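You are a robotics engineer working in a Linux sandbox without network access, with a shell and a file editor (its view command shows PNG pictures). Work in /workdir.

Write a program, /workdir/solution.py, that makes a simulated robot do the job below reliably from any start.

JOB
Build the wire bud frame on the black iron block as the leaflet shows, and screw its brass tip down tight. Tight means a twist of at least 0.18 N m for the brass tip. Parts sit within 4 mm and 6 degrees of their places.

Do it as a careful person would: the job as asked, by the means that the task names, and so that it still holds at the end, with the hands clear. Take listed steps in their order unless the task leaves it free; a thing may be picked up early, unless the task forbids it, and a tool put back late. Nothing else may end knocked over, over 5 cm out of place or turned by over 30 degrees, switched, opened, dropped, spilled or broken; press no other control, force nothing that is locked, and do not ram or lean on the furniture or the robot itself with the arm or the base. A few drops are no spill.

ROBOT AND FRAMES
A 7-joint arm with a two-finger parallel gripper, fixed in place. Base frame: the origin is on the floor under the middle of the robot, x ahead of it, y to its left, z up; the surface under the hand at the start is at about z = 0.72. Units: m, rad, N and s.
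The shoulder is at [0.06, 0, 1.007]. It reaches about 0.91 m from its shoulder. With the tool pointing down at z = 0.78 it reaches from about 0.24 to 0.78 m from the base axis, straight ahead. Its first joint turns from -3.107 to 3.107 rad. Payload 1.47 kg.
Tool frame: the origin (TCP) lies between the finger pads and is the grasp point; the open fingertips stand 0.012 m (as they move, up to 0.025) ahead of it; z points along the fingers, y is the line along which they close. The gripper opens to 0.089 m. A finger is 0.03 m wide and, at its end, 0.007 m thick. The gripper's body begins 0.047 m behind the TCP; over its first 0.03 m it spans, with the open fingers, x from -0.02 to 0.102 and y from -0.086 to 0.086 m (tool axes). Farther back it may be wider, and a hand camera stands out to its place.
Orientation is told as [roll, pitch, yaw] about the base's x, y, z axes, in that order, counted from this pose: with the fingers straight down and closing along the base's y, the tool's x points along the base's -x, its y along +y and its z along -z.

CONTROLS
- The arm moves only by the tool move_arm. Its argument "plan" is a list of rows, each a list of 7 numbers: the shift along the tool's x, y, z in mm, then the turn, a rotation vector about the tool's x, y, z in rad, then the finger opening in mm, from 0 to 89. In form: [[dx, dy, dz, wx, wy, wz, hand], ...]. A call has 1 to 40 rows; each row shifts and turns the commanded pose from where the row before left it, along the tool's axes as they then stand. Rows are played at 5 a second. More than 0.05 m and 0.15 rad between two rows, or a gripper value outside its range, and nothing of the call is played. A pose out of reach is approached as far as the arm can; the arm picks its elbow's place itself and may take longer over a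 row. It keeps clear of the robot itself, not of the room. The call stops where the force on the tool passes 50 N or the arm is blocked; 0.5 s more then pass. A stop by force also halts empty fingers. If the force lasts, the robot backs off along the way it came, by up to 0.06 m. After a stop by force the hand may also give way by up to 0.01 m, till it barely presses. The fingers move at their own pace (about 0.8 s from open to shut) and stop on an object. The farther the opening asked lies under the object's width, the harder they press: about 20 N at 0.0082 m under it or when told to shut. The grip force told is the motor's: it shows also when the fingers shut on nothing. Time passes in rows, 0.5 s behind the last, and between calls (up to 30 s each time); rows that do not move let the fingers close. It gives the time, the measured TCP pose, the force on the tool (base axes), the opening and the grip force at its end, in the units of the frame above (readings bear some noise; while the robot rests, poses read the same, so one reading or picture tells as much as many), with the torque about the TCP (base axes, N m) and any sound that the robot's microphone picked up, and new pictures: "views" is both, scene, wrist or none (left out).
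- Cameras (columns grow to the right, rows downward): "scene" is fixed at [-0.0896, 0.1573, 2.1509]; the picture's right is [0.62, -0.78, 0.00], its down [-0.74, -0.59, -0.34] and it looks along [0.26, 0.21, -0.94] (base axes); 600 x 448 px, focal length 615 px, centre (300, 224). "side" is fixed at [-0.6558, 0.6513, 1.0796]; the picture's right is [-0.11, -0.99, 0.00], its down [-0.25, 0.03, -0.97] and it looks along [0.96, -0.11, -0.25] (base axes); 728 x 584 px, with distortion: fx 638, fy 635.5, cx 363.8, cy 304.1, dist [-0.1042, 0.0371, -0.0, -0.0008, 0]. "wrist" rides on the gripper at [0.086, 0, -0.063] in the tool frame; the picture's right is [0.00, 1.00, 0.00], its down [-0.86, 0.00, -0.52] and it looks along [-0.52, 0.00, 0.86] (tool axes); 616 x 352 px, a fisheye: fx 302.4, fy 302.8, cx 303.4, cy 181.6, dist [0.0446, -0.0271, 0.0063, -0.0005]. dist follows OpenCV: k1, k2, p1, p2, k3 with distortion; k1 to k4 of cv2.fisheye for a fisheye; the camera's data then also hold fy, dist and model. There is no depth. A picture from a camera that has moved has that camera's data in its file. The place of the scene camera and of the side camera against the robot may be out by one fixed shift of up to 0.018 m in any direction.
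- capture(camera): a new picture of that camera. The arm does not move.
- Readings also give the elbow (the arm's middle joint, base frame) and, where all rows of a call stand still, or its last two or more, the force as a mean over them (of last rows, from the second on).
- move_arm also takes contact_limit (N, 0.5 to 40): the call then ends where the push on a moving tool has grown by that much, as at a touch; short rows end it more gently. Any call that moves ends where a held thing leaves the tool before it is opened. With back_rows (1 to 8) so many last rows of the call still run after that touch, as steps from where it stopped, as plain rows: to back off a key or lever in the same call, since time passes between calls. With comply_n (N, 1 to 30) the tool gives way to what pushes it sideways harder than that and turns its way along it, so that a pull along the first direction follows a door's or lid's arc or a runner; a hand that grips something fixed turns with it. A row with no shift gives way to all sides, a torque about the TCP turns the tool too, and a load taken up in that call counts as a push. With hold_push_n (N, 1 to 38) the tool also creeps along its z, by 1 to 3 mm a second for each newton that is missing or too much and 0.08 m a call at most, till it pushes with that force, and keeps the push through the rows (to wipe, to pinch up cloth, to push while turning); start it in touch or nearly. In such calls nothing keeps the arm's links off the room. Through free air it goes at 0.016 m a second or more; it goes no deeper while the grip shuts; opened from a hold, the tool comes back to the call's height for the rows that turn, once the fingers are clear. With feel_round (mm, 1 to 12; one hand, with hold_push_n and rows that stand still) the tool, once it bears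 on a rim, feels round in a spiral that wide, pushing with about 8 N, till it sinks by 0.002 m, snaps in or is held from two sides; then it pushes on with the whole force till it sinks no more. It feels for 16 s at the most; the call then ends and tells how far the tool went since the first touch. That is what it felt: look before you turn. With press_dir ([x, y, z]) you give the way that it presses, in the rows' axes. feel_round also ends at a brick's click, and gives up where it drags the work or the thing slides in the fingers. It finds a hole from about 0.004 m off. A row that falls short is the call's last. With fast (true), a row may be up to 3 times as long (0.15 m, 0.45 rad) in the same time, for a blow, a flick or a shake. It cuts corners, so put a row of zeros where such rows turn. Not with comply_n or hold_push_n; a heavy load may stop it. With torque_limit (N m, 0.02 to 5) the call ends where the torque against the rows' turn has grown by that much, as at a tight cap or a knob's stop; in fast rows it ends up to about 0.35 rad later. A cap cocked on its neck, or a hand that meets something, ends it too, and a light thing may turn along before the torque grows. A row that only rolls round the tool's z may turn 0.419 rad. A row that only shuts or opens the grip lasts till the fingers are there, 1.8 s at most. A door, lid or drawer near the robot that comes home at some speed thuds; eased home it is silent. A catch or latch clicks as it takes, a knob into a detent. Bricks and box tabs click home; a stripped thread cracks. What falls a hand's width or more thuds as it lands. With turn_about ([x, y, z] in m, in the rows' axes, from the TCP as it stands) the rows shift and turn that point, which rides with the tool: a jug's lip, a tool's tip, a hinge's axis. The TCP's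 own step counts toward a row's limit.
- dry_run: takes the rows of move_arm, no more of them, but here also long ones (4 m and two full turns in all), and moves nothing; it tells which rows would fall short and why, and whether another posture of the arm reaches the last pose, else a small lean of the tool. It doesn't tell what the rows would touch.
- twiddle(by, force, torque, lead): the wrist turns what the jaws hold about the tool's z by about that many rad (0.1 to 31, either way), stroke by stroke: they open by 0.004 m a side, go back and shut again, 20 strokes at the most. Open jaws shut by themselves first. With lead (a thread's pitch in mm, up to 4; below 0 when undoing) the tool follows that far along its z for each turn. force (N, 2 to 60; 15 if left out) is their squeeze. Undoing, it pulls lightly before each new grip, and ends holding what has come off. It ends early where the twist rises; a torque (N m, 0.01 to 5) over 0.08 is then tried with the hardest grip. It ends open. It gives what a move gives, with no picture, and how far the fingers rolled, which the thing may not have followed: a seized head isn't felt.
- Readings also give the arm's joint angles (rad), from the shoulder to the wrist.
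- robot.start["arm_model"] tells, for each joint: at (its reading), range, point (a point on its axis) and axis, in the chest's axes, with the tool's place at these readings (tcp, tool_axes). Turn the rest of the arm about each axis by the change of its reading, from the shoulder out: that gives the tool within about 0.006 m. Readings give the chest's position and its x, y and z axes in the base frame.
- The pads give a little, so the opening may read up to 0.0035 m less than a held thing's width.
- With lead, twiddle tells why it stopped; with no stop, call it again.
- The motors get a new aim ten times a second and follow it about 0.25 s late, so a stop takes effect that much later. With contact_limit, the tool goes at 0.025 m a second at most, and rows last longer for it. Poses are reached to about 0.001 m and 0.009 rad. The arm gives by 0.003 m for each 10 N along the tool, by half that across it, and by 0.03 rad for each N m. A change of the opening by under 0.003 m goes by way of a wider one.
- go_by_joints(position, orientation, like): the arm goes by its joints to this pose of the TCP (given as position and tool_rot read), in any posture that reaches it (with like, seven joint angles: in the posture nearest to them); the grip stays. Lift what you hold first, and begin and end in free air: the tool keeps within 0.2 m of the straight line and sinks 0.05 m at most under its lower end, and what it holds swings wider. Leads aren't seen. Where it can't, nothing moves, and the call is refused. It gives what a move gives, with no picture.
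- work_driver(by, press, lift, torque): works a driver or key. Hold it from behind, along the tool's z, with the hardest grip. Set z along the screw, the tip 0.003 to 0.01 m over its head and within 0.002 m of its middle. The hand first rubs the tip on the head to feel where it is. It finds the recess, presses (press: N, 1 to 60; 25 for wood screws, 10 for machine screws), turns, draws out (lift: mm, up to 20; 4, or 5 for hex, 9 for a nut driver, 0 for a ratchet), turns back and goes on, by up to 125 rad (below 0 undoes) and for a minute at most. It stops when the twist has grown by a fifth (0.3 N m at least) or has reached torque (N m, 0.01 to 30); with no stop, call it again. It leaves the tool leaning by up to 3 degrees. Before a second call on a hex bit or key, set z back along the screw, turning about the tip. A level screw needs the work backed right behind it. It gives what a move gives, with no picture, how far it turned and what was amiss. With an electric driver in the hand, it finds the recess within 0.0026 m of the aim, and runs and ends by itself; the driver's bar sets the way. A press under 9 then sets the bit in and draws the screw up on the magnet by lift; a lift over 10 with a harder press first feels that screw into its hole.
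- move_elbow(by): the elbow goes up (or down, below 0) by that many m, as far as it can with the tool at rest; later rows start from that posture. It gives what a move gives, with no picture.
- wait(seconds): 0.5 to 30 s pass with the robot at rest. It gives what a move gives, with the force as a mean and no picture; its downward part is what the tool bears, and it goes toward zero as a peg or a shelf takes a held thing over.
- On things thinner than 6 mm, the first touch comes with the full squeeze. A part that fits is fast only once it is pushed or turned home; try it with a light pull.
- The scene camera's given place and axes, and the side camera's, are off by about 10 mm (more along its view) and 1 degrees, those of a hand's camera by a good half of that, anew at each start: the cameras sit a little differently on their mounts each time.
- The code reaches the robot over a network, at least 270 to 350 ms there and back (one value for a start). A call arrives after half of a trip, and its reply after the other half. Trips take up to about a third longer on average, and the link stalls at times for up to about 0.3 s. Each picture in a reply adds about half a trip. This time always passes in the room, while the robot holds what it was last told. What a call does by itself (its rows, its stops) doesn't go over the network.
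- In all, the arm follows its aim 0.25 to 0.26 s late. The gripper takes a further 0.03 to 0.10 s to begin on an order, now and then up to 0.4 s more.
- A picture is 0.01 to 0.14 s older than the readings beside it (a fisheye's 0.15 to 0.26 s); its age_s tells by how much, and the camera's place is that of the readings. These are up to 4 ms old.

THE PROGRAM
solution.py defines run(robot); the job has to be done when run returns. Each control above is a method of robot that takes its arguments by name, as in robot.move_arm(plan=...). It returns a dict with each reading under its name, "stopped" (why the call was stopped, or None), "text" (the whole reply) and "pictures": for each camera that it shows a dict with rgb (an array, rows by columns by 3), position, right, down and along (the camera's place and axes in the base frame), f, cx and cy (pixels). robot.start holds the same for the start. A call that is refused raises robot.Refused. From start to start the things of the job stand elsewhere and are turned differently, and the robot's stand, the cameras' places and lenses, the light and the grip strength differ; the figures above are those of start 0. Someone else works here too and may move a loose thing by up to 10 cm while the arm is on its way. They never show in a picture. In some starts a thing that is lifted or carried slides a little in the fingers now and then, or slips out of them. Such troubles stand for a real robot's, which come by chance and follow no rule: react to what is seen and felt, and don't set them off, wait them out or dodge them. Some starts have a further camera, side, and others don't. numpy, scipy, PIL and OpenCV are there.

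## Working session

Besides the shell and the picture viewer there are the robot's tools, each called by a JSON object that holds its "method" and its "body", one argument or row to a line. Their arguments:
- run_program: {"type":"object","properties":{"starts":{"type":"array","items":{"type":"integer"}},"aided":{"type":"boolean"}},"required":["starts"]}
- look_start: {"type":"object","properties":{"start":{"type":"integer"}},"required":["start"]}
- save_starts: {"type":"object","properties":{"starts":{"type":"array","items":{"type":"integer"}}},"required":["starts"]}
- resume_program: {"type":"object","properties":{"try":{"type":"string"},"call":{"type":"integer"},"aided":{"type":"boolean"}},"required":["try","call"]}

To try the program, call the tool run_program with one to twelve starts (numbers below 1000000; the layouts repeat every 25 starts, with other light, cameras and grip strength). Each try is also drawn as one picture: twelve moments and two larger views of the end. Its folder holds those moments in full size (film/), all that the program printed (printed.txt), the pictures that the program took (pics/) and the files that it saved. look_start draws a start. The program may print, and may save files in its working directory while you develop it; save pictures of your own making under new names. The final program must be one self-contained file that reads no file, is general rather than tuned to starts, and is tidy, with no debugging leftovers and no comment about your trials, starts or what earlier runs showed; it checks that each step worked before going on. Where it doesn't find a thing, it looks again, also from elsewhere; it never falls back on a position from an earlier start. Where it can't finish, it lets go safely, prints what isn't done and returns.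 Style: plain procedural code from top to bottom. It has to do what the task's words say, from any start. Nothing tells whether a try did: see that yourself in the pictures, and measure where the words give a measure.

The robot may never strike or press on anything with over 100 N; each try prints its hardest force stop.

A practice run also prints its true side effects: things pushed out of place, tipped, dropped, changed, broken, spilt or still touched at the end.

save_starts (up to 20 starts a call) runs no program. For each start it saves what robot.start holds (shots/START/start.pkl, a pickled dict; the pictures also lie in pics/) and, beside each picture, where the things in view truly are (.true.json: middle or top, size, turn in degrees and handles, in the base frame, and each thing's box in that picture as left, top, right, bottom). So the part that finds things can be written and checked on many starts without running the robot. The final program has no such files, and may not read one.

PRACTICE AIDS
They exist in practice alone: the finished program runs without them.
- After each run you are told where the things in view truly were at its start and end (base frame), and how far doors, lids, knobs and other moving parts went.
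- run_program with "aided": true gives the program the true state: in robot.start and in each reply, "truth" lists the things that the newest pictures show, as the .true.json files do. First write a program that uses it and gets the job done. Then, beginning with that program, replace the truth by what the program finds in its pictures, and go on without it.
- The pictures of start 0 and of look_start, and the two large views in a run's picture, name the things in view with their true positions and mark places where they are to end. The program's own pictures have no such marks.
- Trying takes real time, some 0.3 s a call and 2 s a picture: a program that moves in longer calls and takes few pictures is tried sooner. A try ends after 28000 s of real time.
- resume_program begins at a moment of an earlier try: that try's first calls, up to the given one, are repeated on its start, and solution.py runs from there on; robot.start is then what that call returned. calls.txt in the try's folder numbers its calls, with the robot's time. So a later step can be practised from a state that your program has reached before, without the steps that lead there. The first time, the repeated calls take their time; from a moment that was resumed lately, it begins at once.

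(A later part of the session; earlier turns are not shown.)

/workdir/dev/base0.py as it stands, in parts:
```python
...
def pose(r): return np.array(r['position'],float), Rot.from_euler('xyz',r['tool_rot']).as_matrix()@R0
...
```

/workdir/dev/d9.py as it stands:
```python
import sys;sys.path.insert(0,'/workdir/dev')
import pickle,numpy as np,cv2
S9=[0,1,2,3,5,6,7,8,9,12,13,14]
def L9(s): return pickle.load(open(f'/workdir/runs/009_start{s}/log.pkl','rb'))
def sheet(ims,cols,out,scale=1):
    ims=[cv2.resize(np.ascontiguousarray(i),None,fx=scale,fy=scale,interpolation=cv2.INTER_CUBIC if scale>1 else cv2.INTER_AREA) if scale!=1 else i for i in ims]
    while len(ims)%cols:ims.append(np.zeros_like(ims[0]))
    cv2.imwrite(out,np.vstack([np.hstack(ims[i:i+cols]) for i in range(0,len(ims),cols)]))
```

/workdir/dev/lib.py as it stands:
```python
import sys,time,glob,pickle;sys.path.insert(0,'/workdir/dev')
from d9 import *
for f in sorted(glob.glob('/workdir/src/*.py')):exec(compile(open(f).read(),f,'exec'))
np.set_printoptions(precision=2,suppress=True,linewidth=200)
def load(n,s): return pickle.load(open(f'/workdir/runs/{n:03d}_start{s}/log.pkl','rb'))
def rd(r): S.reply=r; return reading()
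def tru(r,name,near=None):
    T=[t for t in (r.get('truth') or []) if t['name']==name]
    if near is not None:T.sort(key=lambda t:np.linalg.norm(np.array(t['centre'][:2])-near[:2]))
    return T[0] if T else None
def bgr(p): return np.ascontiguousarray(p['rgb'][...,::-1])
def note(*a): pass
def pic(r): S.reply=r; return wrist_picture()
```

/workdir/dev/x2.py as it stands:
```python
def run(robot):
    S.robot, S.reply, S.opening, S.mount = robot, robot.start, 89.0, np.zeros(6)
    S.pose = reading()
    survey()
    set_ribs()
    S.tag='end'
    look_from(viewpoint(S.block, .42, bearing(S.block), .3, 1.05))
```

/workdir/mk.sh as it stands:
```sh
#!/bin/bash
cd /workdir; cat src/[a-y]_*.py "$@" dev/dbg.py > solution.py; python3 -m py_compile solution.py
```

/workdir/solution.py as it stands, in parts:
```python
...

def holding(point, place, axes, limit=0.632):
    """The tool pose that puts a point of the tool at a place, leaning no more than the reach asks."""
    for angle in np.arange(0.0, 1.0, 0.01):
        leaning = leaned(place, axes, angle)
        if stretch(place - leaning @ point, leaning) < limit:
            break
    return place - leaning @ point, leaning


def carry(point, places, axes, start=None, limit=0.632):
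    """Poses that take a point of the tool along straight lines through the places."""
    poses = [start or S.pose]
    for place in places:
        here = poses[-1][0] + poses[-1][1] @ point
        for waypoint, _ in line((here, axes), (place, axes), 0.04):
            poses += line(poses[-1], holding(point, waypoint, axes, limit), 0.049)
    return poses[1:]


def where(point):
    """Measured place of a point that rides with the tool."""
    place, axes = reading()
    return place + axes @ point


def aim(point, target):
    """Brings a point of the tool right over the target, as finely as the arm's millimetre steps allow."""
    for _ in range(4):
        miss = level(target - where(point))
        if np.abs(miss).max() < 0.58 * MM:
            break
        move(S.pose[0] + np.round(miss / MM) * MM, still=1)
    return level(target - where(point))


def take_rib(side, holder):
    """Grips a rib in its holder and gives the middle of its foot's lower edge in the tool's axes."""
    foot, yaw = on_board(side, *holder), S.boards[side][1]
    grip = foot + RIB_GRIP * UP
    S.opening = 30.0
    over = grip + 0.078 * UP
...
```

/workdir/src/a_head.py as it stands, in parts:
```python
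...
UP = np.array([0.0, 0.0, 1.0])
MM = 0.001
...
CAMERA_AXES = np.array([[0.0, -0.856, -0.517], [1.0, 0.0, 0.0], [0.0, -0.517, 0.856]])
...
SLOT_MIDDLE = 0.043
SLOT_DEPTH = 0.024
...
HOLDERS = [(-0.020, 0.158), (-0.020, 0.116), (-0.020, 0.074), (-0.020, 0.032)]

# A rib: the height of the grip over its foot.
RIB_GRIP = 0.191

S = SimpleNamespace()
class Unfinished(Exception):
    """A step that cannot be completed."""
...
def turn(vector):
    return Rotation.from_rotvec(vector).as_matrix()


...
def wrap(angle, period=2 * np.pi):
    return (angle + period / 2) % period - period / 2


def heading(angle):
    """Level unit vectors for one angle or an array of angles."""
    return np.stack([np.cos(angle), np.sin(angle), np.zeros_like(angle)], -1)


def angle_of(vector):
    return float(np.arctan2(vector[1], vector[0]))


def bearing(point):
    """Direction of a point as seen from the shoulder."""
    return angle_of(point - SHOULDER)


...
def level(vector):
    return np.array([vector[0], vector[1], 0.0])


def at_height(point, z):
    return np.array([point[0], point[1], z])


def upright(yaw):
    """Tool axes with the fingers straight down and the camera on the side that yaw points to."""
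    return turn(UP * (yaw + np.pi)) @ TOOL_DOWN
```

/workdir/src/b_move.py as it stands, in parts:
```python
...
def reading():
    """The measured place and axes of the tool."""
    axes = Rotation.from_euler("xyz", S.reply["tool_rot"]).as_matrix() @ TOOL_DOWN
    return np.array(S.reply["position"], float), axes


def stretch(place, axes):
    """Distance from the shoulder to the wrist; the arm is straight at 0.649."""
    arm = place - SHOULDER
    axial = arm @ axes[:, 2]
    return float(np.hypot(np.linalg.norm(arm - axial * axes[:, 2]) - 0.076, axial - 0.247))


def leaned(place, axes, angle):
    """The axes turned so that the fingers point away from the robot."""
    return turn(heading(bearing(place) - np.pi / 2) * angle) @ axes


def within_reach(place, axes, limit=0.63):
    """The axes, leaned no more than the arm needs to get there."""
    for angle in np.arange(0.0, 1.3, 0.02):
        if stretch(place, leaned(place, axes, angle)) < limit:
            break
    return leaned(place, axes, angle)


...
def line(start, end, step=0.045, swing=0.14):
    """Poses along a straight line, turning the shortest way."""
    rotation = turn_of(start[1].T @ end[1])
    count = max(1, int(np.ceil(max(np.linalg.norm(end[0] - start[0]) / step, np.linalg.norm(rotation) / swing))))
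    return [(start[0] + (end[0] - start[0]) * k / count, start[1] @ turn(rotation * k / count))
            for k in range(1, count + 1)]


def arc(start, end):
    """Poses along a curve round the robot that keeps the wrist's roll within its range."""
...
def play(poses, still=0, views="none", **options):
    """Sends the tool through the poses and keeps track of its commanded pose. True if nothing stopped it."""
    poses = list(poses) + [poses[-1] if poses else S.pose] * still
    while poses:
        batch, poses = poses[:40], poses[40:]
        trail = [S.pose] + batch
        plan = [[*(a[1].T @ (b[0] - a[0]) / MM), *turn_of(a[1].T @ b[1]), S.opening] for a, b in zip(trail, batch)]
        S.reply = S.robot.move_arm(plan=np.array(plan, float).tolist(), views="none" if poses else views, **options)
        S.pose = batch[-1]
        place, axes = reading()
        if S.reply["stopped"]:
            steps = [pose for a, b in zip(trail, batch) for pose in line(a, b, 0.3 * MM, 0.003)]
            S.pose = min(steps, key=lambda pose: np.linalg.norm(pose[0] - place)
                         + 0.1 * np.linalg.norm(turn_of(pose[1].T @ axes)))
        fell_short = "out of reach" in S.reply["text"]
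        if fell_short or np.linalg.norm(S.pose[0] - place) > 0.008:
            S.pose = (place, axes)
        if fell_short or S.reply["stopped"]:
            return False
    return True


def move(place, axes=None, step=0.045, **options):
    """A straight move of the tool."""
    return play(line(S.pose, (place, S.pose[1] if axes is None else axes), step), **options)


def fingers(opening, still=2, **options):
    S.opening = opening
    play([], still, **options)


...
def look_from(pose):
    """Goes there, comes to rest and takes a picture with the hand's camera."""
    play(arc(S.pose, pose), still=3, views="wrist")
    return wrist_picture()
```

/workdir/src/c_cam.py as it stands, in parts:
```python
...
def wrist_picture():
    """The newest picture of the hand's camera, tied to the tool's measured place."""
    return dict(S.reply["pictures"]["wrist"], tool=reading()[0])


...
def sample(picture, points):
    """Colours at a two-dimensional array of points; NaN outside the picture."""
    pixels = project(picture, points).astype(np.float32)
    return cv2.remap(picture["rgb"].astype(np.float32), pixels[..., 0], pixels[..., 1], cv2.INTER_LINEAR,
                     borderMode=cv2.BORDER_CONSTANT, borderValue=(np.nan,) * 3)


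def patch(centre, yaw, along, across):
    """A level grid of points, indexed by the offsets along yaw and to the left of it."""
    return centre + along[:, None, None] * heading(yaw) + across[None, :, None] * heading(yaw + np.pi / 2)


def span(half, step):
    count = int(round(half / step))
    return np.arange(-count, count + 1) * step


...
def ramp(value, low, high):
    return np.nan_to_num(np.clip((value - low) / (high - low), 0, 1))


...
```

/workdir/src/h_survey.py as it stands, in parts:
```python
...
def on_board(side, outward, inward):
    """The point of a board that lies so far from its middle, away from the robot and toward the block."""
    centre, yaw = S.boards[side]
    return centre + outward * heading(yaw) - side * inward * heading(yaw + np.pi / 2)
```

```bash
cd /workdir; cat > /tmp/a.py <<'E'
exec(open('dev/lib.py').read())
L=load(11,13)
print([r['text'].splitlines()[-1] for r in L if r['stopped']][:3])
for s in (2,13,14,0):
  L=load(11,s)
  for i,r in enumerate(L):
    if r['tag'] in('closed','lift') and r['pictures'] and r['truth']:
        p,R=rd(r);t=tru(r,'wire rib',p+R@[.012,0,0])
        print(s,i,r['tag'],R.T@(np.array(t['centre'])-p)*1e3,t['tilt'],t['foot_top_z'],r['finger_gap'],r['grasp_force'],r['ft_torque'],r.get('mean force'))
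L=load(11,2);ims=[]
for r in L:
    if r['tag'] in('closed','lift') and r['pictures']: ims.append(bgr(r['pictures']['wrist'])[20:340,254:354])
sheet(ims[::2]+ims[1::2],8,'v/a.png',2.2)
E
python3 /tmp/a.py
```

```text
["stopped in row 1: the force on the tool changed by as much as was asked; the commanded pose now lies on the row's line, as far along as the tool got", "stopped in row 1: the force on the tool changed by as much as was asked; the commanded pose now lies on the row's line, as far along as the tool got", "stopped in row 1: the force on the tool changed by as much as was asked; the commanded pose now lies on the row's line, as far along as the tool got"]
2 13 closed [13.3   0.06 74.8 ] 0 [0.729, 0.963] 0.003 25.0 [0.03, 0.0, 0.03] [0.09, 0.02, 0.01]
2 14 lift [13.45 -0.32 74.6 ] 0 [0.754, 0.988] 0.003 24.7 [-0.02, 0.01, 0.0] [0.2, -0.01, -0.26]
2 23 closed [11.48 -0.46 73.22] 0 [0.729, 0.963] 0.0028 24.8 [0.02, 0.01, 0.04] [-0.11, -0.21, -0.05]
2 24 lift [11.65  0.5  73.23] 0 [0.754, 0.988] 0.0028 25.3 [0.0, 0.0, 0.0] [-0.07, 0.0, -0.48]
2 33 closed [12.46 -0.41 73.52] 0 [0.729, 0.963] 0.0025 25.0 [-0.05, 0.0, -0.02] [0.11, -0.2, 0.03]
2 34 lift [10.89 -0.25 75.92] 2 [0.752, 0.989] 0.0025 25.2 [0.0, -0.05, 0.02] [-0.23, 0.04, -0.46]
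2 66 closed [12.31  0.06 73.  ] 0 [0.729, 0.963] 0.0027 24.9 [-0.02, -0.01, -0.01] [0.06, 0.14, -0.13]
2 67 lift [12.02  0.1  72.5 ] 0 [0.755, 0.99] 0.0027 25.5 [-0.04, -0.04, -0.02] [-0.19, 0.36, -0.2]
2 80 closed [12.2   0.48 71.8 ] 0 [0.729, 0.963] 0.0029 25.2 [-0.02, -0.02, 0.0] [0.11, -0.13, -0.1]
2 81 lift [11.44  0.4  72.4 ] 0 [0.755, 0.99] 0.0029 24.8 [0.02, -0.01, 0.04] [-0.19, 0.19, -0.25]
2 91 closed [12.44  0.34 71.38] 0 [0.729, 0.963] 0.0028 24.8 [-0.03, 0.02, -0.03] [-0.12, -0.1, 0.2]
2 92 lift [12.84 -0.3  71.27] 0 [0.75, 0.984] 0.0028 25.2 [-0.02, 0.01, 0.0] [-0.02, 0.01, -0.04]
2 104 closed [12.65  0.5  74.08] 0 [0.729, 0.963] 0.0028 24.6 [-0.04, 0.03, 0.01] [0.07, -0.23, -0.02]
2 105 lift [10.52 -0.35 76.47] 2 [0.752, 0.989] 0.0028 25.0 [-0.04, 0.02, -0.03] [0.0, -0.2, -0.32]
2 132 closed [13.1   0.28 74.05] 0 [0.729, 0.963] 0.0025 25.0 [-0.03, 0.02, 0.01] [-0.05, -0.11, -0.05]
2 134 lift [10.29  0.12 76.52] 3 [0.75, 0.988] 0.0025 25.4 [-0.02, 0.02, 0.02] [0.16, -0.11, -0.52]
13 17 closed [12.66  0.48 72.93] 0 [0.729, 0.963] 0.0028 20.3 [-0.02, 0.0, 0.0] [0.17, -0.19, -0.02]
13 18 lift [12.21 -0.03 72.85] 0 [0.754, 0.988] 0.0028 19.9 [-0.04, -0.01, 0.0] [-0.16, 0.26, -0.47]
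13 32 closed [10.85  0.49 72.52] 0 [0.729, 0.963] 0.0028 19.9 [-0.04, 0.03, 0.02] [0.03, -0.13, -0.12]
13 33 lift [ 9.62  0.14 74.99] 2 [0.751, 0.988] 0.0028 20.3 [0.02, 0.01, -0.02] [0.09, -0.01, -0.56]
13 57 closed [12.04 -0.12 71.98] 0 [0.729, 0.963] 0.003 20.0 [-0.02, -0.02, -0.01] [0.13, -0.16, -0.04]
13 58 lift [12.23 -0.13 72.  ] 0 [0.754, 0.988] 0.0027 19.8 [0.02, -0.02, -0.02] [0.12, 0.15, -0.64]
13 69 closed [11.58 -0.4  73.14] 0 [0.729, 0.963] 0.0025 19.9 [0.01, 0.01, 0.0] [-0.25, 0.2, 0.09]
13 70 lift [ 21.04   0.14 266.86] 9 [0.728, 0.973] 0.0 19.2 [-0.01, -0.09, -0.01] None
14 14 closed [11.75  0.11 73.68] 0 [0.729, 0.963] 0.003 24.6 [-0.01, 0.0, -0.01] [-0.02, -0.05, 0.25]
14 15 lift [ 8.39 -0.02 77.32] 3 [0.75, 0.988] 0.003 25.2 [-0.02, 0.0, 0.01] [0.33, 0.06, -0.51]
0 15 closed [11.24  0.19 74.32] 0 [0.729, 0.963] 0.0028 17.0 [-0.03, -0.03, -0.01] [0.04, -0.08, 0.1]
0 16 lift [11.29  0.53 74.42] 0 [0.755, 0.989] 0.0028 17.6 [0.0, 0.01, 0.0] [0.02, -0.15, -0.42]
0 30 closed [11.38  0.49 73.62] 0 [0.729, 0.963] 0.0031 17.6 [-0.03, -0.01, -0.05] [0.13, -0.18, 0.1]
0 31 lift [11.07 -0.37 73.53] 0 [0.754, 0.988] 0.0031 16.9 [-0.02, -0.01, -0.04] [-0.33, -0.12, -0.4]
0 39 closed [11.04  0.23 73.78] 0 [0.729, 0.963] 0.0034 17.4 [-0.01, 0.0, 0.01] [0.28, -0.19, 0.0]
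0 40 lift [11.23 -0.55 73.4 ] 0 [0.755, 0.989] 0.0034 17.1 [-0.03, -0.02, 0.0] [0.04, 0.3, -0.55]
0 51 closed [12.24  0.53 74.67] 0 [0.729, 0.963] 0.0028 16.9 [0.02, -0.03, 0.02] [0.2, -0.11, -0.17]
0 52 lift [12.69  0.69 75.02] 0 [0.755, 0.989] 0.0028 17.4 [-0.03, 0.02, 0.02] [0.16, 0.34, -0.36]
0 62 closed [10.75  0.06 73.  ] 0 [0.729, 0.963] 0.0032 17.0 [-0.02, -0.06, 0.02] [0.07, -0.16, -0.01]
0 63 lift [11.38 -0.49 72.9 ] 0 [0.753, 0.987] 0.0029 17.0 [0.03, 0.02, 0.01] [-0.22, 0.14, -0.5]
0 73 closed [11.38  0.23 74.5 ] 0 [0.729, 0.963] 0.0028 17.3 [-0.02, -0.01, -0.01] [0.25, 0.24, -0.05]
0 74 lift [11.29  0.58 75.28] 0 [0.754, 0.989] 0.0028 17.0 [0.0, -0.01, -0.01] [0.09, 0.09, -0.54]
0 84 closed [11.82 -0.03 74.38] 0 [0.729, 0.963] 0.0027 17.4 [0.02, -0.03, -0.03] [-0.07, 0.05, 0.2]
0 86 lift [11.54  0.37 73.68] 0 [0.755, 0.989] 0.0027 17.7 [0.01, 0.02, 0.0] [0.15, 0.04, -0.21]
0 95 closed [10.32  0.23 73.7 ] 0 [0.729, 0.963] 0.0027 17.2 [0.03, -0.02, -0.01] [-0.03, 0.05, 0.15]
0 96 lift [11.19 -0.51 74.2 ] 0 [0.753, 0.987] 0.0027 16.9 [-0.01, 0.01, -0.04] [0.04, 0.02, -0.34]
```

View /workdir/v/a.png

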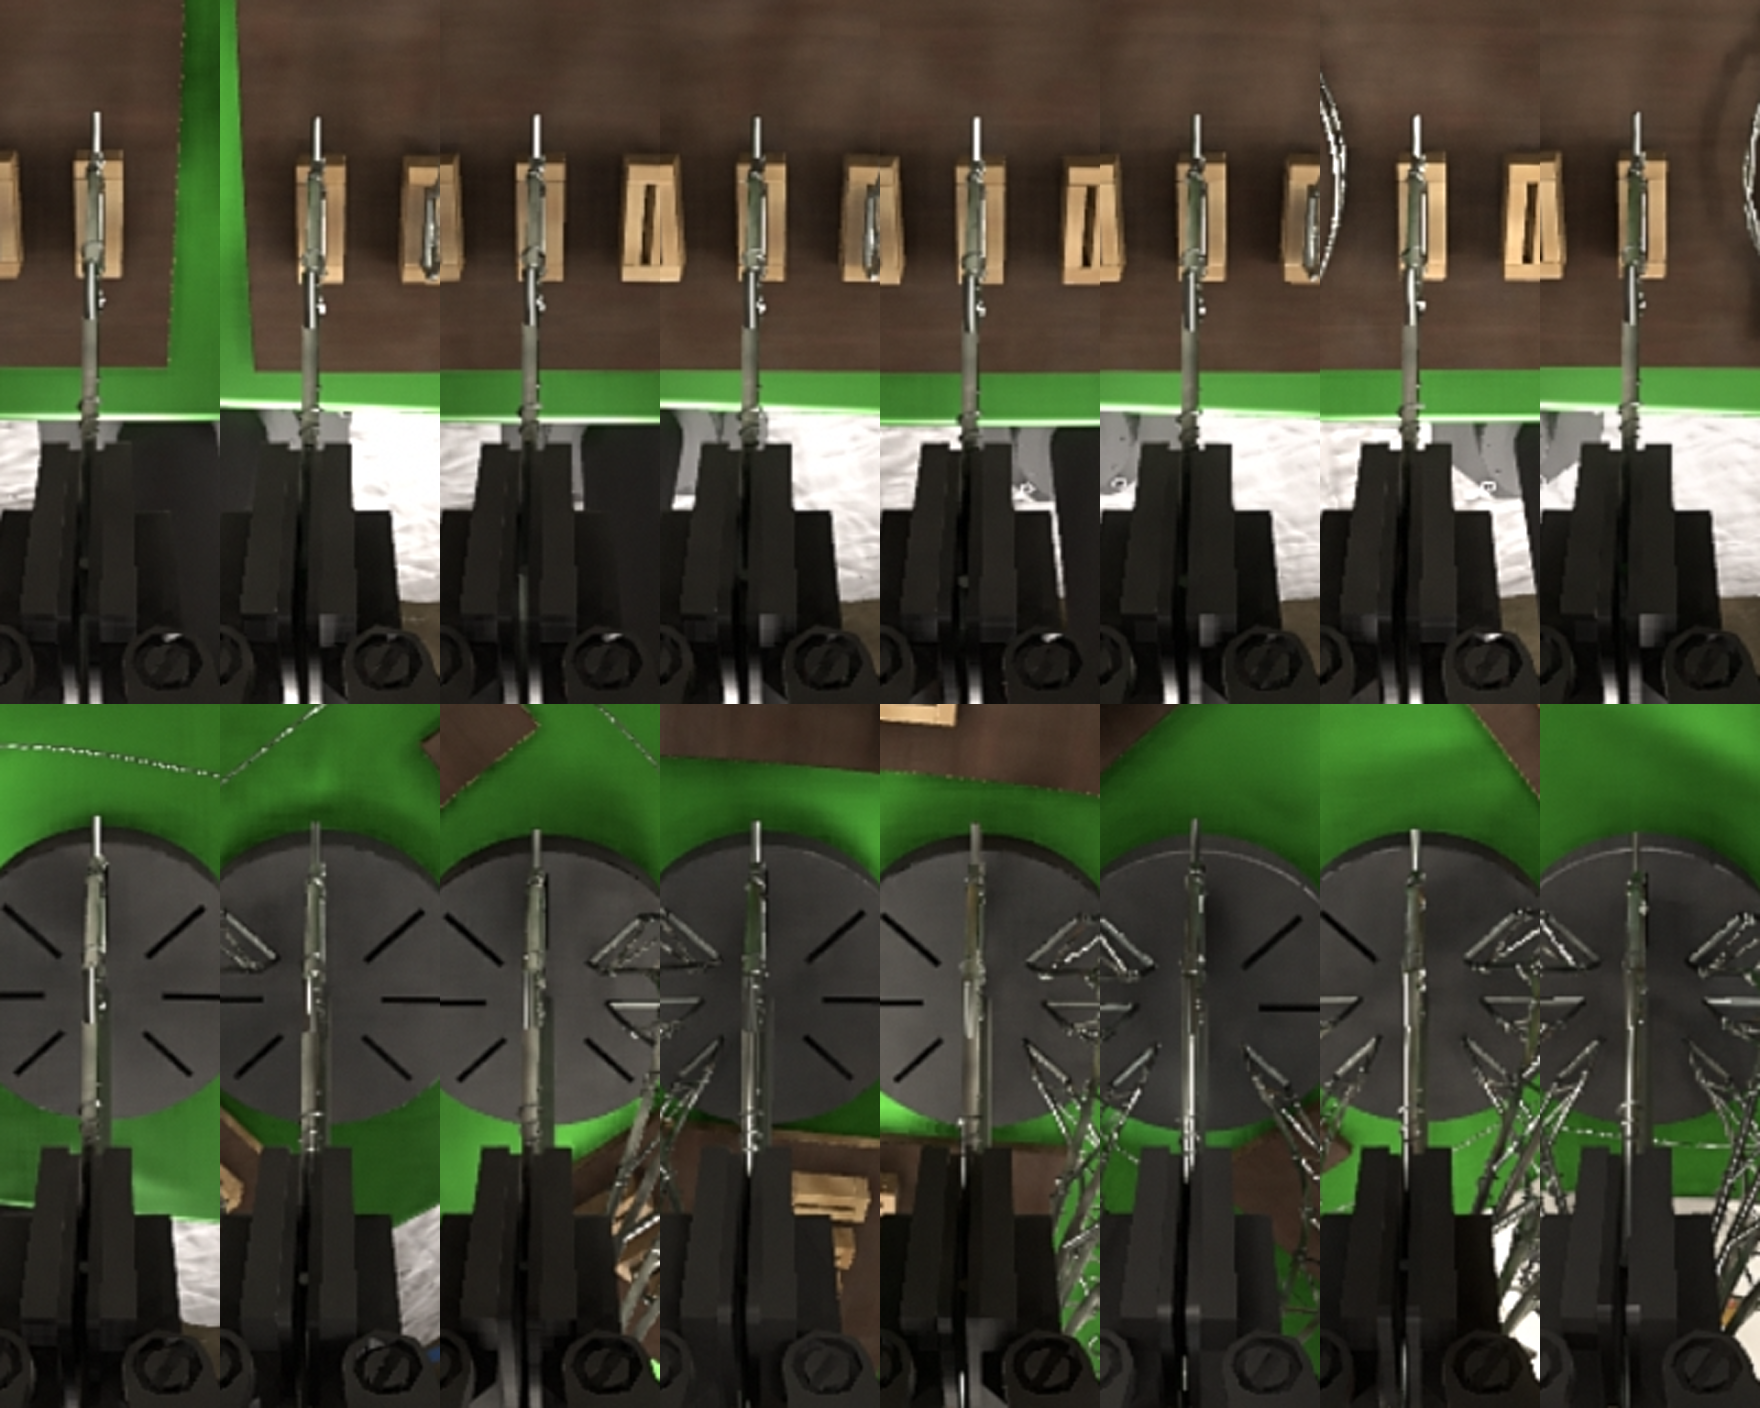

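View /workdir/runs/011_start13/film.png

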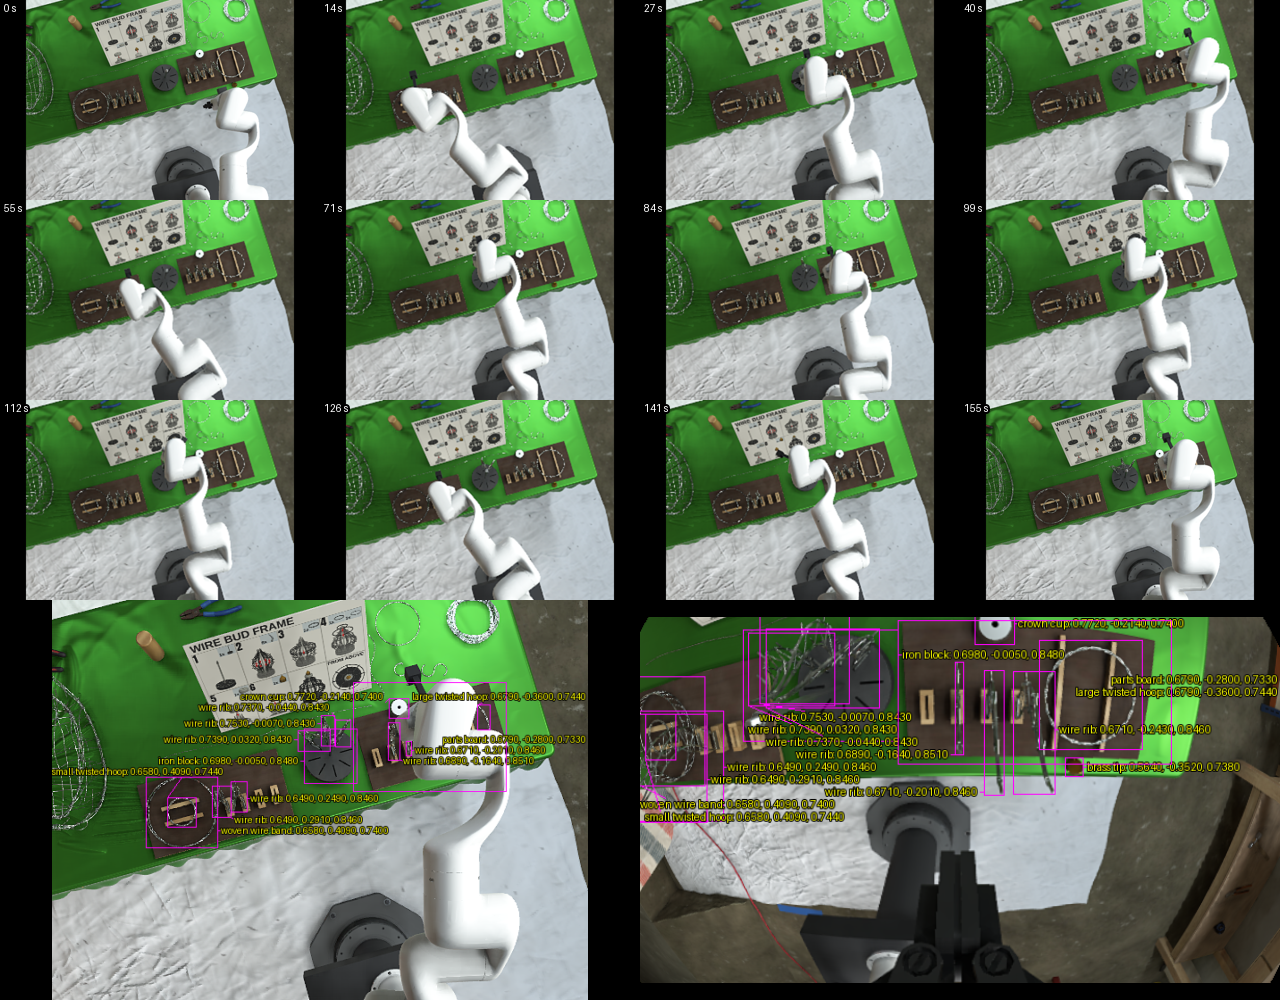

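```bash
cd /workdir; cat > src/f_prong.py <<'E'

# ---------------------------------------------------------------- seeing a rib

def prong_end(picture, expected, outward, aside, length, width):
    """Where a rib's lowest prong, seen end-on from above, ends: the point at the expected height, and its contrast.

    The end is sought within length of the expected point along outward, and within width along aside.
    """
    step = 0.25 * MM
    along, across = span(length + 0.007, step), span(width + 0.003, step)
    points = expected + along[:, None, None] * outward + across[None, :, None] * aside
    colours = ndimage.gaussian_filter(np.nan_to_num(sample(picture, points)), (0, 1.5, 0))
    colours = np.sqrt(colours + 10)
    left, middle, right = colours[:, :-24], colours[:, 12:-12], colours[:, 24:]
    wire = np.minimum(np.linalg.norm(middle - left, axis=2), np.linalg.norm(middle - right, axis=2))
    seen = ramp(wire, 0.4, 1.6)
    total = np.cumsum(seen, 0)
    score = ((total[28:-28] - total[:-56]) - (total[56:] - total[28:-28])) / 28
    score += 0.02 * ndimage.uniform_filter1d(wire, 28, 0)[14:-42]
    row, column = np.unravel_index(score.argmax(), score.shape)
    profile = wire[row + 16:row + 41, column]
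    inside = np.median(profile[2:9])
    end = along[row + 22] + step * (ramp(profile[6:], 0.3 * inside, 0.7 * inside).sum() - 0.5)
    weight = np.clip(wire[row + 14:row + 26].mean(0) - 0.5 * inside, 0, None)[max(column - 8, 0):column + 9] + 1e-9
    offset = weight @ across[12:-12][max(column - 8, 0):column + 9] / weight.sum()
    return expected + end * outward + offset * aside, float(score[row, column])

E
cat > /tmp/a.py <<'E'
exec(open('dev/lib.py').read())
for s in (2,13,14,0,8,9,21):
  L=load(11,s);S.mount=L[-1]['state']['mount'];o=[]
  for i,r in enumerate(L):
    if r['tag'] in('closed','lift') and r['pictures'] and r['truth'] and r['finger_gap']>.001:
        P=pic(r);p,R=rd(r);t=tru(r,'wire rib',p+R@[.012,0,0])
        R=np.stack([P['right'],P['down'],P['along']],1)@Rotation.from_matrix(CAMERA_AXES).as_matrix().T
        q,sc=prong_end(P,p+R@[.054,0,.116],R[:,0],R[:,1],.012,.002)
        q=R.T@(q-p)*1e3
        if r['tag']=='closed':
            st=r['state'];f=min((st['boards'][sd][0]+h[0]*heading(st['boards'][sd][1])-sd*h[1]*heading(st['boards'][sd][1]+np.pi/2) for sd in(1,-1) for h in HOLDERS),key=lambda f:np.linalg.norm(f-p))
            f=R.T@(f+.054*heading(angle_of(R[:,0]))+.075*UP-p)*1e3;q0=q
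            o.append(f'{q[0]-f[0]-(f[2]-116)*.18:.1f},{q[1]:.1f}({sc:.1f})')
        else:o[-1]+=f' d{q[0]-q0[0]:.1f},{q[1]:.1f}({sc:.1f})t{t["tilt"]}'
  print(s,' | '.join(o))
print(R.T@rd(r)[1])
E
python3 /tmp/a.py
```

```text
2 0.2,0.8(1.2) d-0.0,0.8(1.2)t0 | 0.0,1.0(1.2) d0.0,0.5(1.1)t0 | 0.4,0.7(1.2) d-3.0,0.7(1.1)t2 | -0.3,1.0(1.2) d0.1,0.9(1.2)t0 | 0.4,0.7(1.2) d-0.7,0.2(1.1)t0 | 0.1,0.9(1.2) d-0.0,0.1(1.1)t0 | -0.1,0.7(1.2) d-2.8,0.1(1.2)t2 | -0.0,1.0(1.2) d-4.1,0.3(0.8)t3
13 1.0,1.2(1.1) d0.3,1.0(1.2)t0 | 0.4,1.2(1.1) d-2.1,1.0(1.1)t2 | 0.7,1.1(1.1) d0.3,0.9(1.1)t0 | 0.9,1.1(1.1)
14 -0.4,1.3(1.1) d-3.4,0.8(1.1)t3
0 -0.3,1.3(1.2) d-0.0,0.5(1.1)t0 | 0.1,0.9(1.2) d-0.2,0.8(1.2)t0 | -0.3,1.2(1.1) d0.0,-0.3(1.2)t0 | 0.0,1.3(1.2) d0.2,0.5(1.1)t0 | -0.5,1.4(1.2) d-0.1,0.3(1.1)t0 | -0.1,0.9(1.1) d0.0,1.2(1.1)t0 | -0.3,0.8(1.1) d-0.2,0.4(1.1)t0 | -0.3,1.0(1.1) d0.4,0.4(1.0)t0
8 -1.0,1.2(1.2) d0.6,0.7(1.2)t0 | -0.3,1.2(1.2) d0.1,0.4(1.1)t0 | -0.7,1.1(1.2) d0.1,0.6(1.1)t0 | -0.5,1.1(1.2) d0.1,0.2(1.0)t0 | -1.0,1.1(1.2) d0.6,-0.3(1.2)t0 | -0.0,1.2(1.2) d-0.2,-0.0(1.1)t0 | -0.6,1.1(1.2) d0.0,-0.1(1.1)t0 | -0.4,1.1(1.2) d0.5,-0.1(1.2)t0
9 0.0,1.1(1.2) d-0.2,1.0(1.2)t0 | 0.8,1.1(1.2) d-0.2,1.0(1.2)t0 | -0.5,1.1(1.2) d0.2,0.2(1.1)t0 | 0.4,1.1(1.2) d-0.1,0.9(1.1)t0 | -0.1,1.1(1.2) d-0.2,0.2(1.1)t0 | 0.4,1.1(1.1) d0.1,1.0(1.1)t0 | -0.2,1.1(1.2) d0.0,0.4(1.1)t0 | 0.3,1.1(1.1) d0.1,0.4(1.1)t0
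21 -0.9,1.2(1.1) d0.5,0.7(1.2)t0 | -0.2,0.6(1.1) d-0.0,0.5(1.1)t0 | -1.1,0.9(1.1) d0.4,0.7(1.1)t0 | 0.0,0.7(1.1) d-0.0,0.5(1.0)t0 | -0.4,0.9(1.1) d0.1,0.2(1.2)t0 | -0.4,0.6(1.1) d0.2,0.2(1.1)t0 | -0.8,0.8(1.2) d0.6,0.1(1.1)t0 | -0.1,0.8(1.1) d0.0,0.1(1.1)t0
[[-0.99  0.14 -0.  ]
 [-0.14 -0.99 -0.  ]
 [-0.   -0.    1.  ]]
```

```bash
cd /workdir; python3 - <<'E'
s=open('src/a_head.py').read()
s=s.replace('''# A rib: the height of the grip over its foot.
RIB_GRIP = 0.191
''','''# A rib: outward and upward from the middle of its foot's lower edge.
RIB_GRIP = (0.009, 0.169)
RIB_PRONG = (0.054, 0.075)
RIB_HEIGHT = 0.234
''')
open('src/a_head.py','w').write(s)
s=open('src/b_move.py').read()
s=s.replace('''        if fell_short or np.linalg.norm(S.pose[0] - place) > 0.008:''','''        if fell_short or "now the measured one" in S.reply["text"] or np.linalg.norm(S.pose[0] - place) > 0.008:''')
s+='''
def holding(point, place, axes, limit=0.632):
    """The tool pose that puts a point of the tool at a place, leaning no more than the reach asks."""
    for angle in np.arange(0.0, 1.0, 0.01):
        leaning = leaned(place, axes, angle)
        if stretch(place - leaning @ point, leaning) < limit:
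            break
    return place - leaning @ point, leaning


def carry(point, places, axes, start=None, limit=0.632):
    """Poses that take a point of the tool along straight lines through the places."""
    poses = [start or S.pose]
    for place in places:
        here = poses[-1][0] + poses[-1][1] @ point
        for waypoint, _ in line((here, axes), (place, axes), 0.04):
            poses += line(poses[-1], holding(point, waypoint, axes, limit), 0.049)
    return poses[1:]


def where(point):
    """Measured place of a point that rides with the tool."""
    place, axes = reading()
    return place + axes @ point


def in_tool(place):
    """A place in the tool's measured axes."""
    origin, axes = reading()
    return axes.T @ (place - origin)


def aim(point, target, loose=None):
    """Brings a point of the tool over the target, as finely as the arm's millimetre steps allow.

    A miss in the direction loose counts for less.
    """
    weights = np.eye(3) if loose is None else np.eye(3) - 0.6 * np.outer(loose, loose)
    steps = patch(np.zeros(3), 0.0, span(MM, MM), span(MM, MM)).reshape(-1, 3)
    for _ in range(4):
        miss = level(target - where(point))
        options = np.round(miss / MM) * MM + steps
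        costs = np.linalg.norm((miss - options) @ weights, axis=1)
        if np.linalg.norm(miss @ weights) < max(0.5 * MM, costs.min() + 0.15 * MM):
            break
        if not move(S.pose[0] + options[costs.argmin()], still=1):
            break


def clear_height():
    """A height of the tool at which the fingers pass over everything."""
    return S.block[2] + 0.268


def rise():
    """Straight up to the clear height."""
    if S.pose[0][2] < clear_height():
        play(carry(np.zeros(3), [at_height(S.pose[0], clear_height())], S.pose[1], limit=0.64))


def gap():
    """The measured opening of the fingers in millimetres."""
    return S.reply["finger_gap"] / MM

'''
open('src/b_move.py','w').write(s)
E
cat > src/i_ribs.py <<'E'

# ---------------------------------------------------------------- the ribs

def on_rib(foot, axes, offsets):
    """A point of a rib, given its foot and the axes of a tool that would grip it squarely."""
    return foot + offsets[0] * axes[:, 0] - offsets[1] * axes[:, 2]


def rib_tilt(foot, yaw):
    """Looks down on a rib that stands in a slot; gives how far it tilts outward, or None if it is not there."""
    axes = upright(yaw)
    over = at_height(on_rib(foot, axes, RIB_GRIP), clear_height())
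    picture = look_from((over, within_reach(over, axes)))
    expected = on_rib(foot, axes, RIB_PRONG)
    seen, contrast = prong_end(picture, expected + 0.003 * axes[:, 0], axes[:, 0], axes[:, 1], 0.012, 0.006)
    note('look', (seen - expected) @ axes * 1000, contrast)
    return float((seen - expected) @ axes[:, 0] / 0.062) if contrast > 0.6 else None


def grip_rib(foot, axes):
    """Comes down over a standing rib and shuts the fingers on it."""
    S.opening = 28.0
    S.tag = 'down'
    if not play(carry(np.zeros(3), [on_rib(foot, axes, RIB_GRIP)], axes, limit=0.642), contact_limit=None):
        return False
    S.tag = 'closed'
    fingers(0.0, 3, views="wrist")
    return 1.5 < gap() < 5.0


def let_go_of_rib():
    fingers(16.0, 2)
    rise()


def held_prong():
    """Where the held rib's lowest prong ends, along the tool's x; None if it is not seen."""
    place, axes = reading()
    expected = place + axes @ np.array([RIB_PRONG[0] - RIB_GRIP[0], 0.0, RIB_GRIP[1] - RIB_PRONG[1]])
    seen, contrast = prong_end(wrist_picture(), expected, axes[:, 0], axes[:, 1], 0.010, 0.002)
    return in_tool(seen)[0] if contrast > 0.5 else None


def take_rib(foot, yaw):
    """Grips the rib in a holder, standing it upright first if it is wedged. False if there is none to grip."""
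    axes = upright(yaw)
    for _ in range(4):
        S.tag = 'over'
        tilt = rib_tilt(foot, yaw)
        if tilt is None:
            return False
        wedged = abs(tilt) > 0.045
        if grip_rib(foot, turn(heading(yaw + np.pi / 2) * tilt * wedged) @ axes):
            if not wedged:
                return True
            S.tag = 'right'
            move(on_rib(foot, axes, RIB_GRIP), axes, 0.006)
        let_go_of_rib()
    return False


def set_rib(source, way):
    """Carries the gripped rib from its holder to the bottom of the slot that points that way. True if it is there."""
    foot, prong = in_tool(source) * [1, 0, 1], held_prong()
    mouth = S.block + SLOT_MIDDLE * heading(way)
    high = S.block[2] + RIB_HEIGHT + 0.011
    axes = S.pose[1]
    S.tag = 'lift'
    poses = line(S.pose, (S.pose[0] + 0.024 * UP, axes), 0.008)
    poses += carry(foot, [at_height(source, high)], axes, poses[-1])
    poses += arc(poses[-1], holding(foot, at_height(mouth, high), upright(way)))
    poses += carry(foot, [mouth + 0.020 * UP], upright(way), poses[-1], 0.636)
    poses += carry(foot, [mouth + 0.008 * UP], upright(way), poses[-1], 0.642)
    if not play(poses, still=3, views="wrist"):
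        return False
    outward, aside = heading(way), heading(way + np.pi / 2)
    for along, across in ((0, 0), (3, 0), (-3, 0), (0, 1.5), (0, -1.5), (6, 0), (-6, 0), (3, 1.5), (3, -1.5),
                          (-3, 1.5), (-3, -1.5), (0, 0)):
        now = held_prong()
        slid = 0.0 if now is None or prong is None else now - prong
        point = foot + [2.0 * slid * (abs(slid) > 0.6 * MM), 0, 0]
        S.tag = 'aim'
        target = mouth + (along * outward + across * aside) * MM
        aim(point, target, outward)
        miss = target - where(point)
        top = S.pose[0]
        S.tag = 'push'
        move(top - 0.036 * UP, contact_limit=3.0)
        depth = mouth[2] - where(foot)[2]
        note('probe', along, across, 'slid', slid * 1000, 'miss', np.array([miss @ outward, miss @ aside]) * 1000, 'depth', depth * 1000, gap())
        if gap() < 1.0:
            return False
        if depth > SLOT_DEPTH - 0.009:
            S.tag = 'open'
            let_go_of_rib()
            return True
        S.tag = 'back'
        move(top, still=2, views="wrist")
    raise Unfinished("a rib did not go into its slot")


def set_ribs():
    ways = sorted(S.yaw + np.arange(8) * np.pi / 4, key=lambda way: wrap(way - bearing(S.block)))
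    for holder, left, right in zip(HOLDERS, ways[4:], ways[3::-1]):
        for side, way in ((1, left), (-1, right)):
            source = on_board(side, *holder)
            for _ in range(4):
                if not take_rib(source, S.boards[side][1]):
                    raise Unfinished("a rib is not in its holder")
                if set_rib(source, way):
                    break
                note('LOST', S.reply['text'].splitlines()[-1][:50], S.reply['position'], [(t['centre'], t['tilt']) for t in S.reply.get('truth') or [] if t['name'] == 'wire rib' and t['tilt'] > 2])
                S.opening = 28.0
                rise()

E
sed -i 's/, contact_limit=None//' src/i_ribs.py; ./mk.sh dev/x2.py
```

```text
(no output)
```

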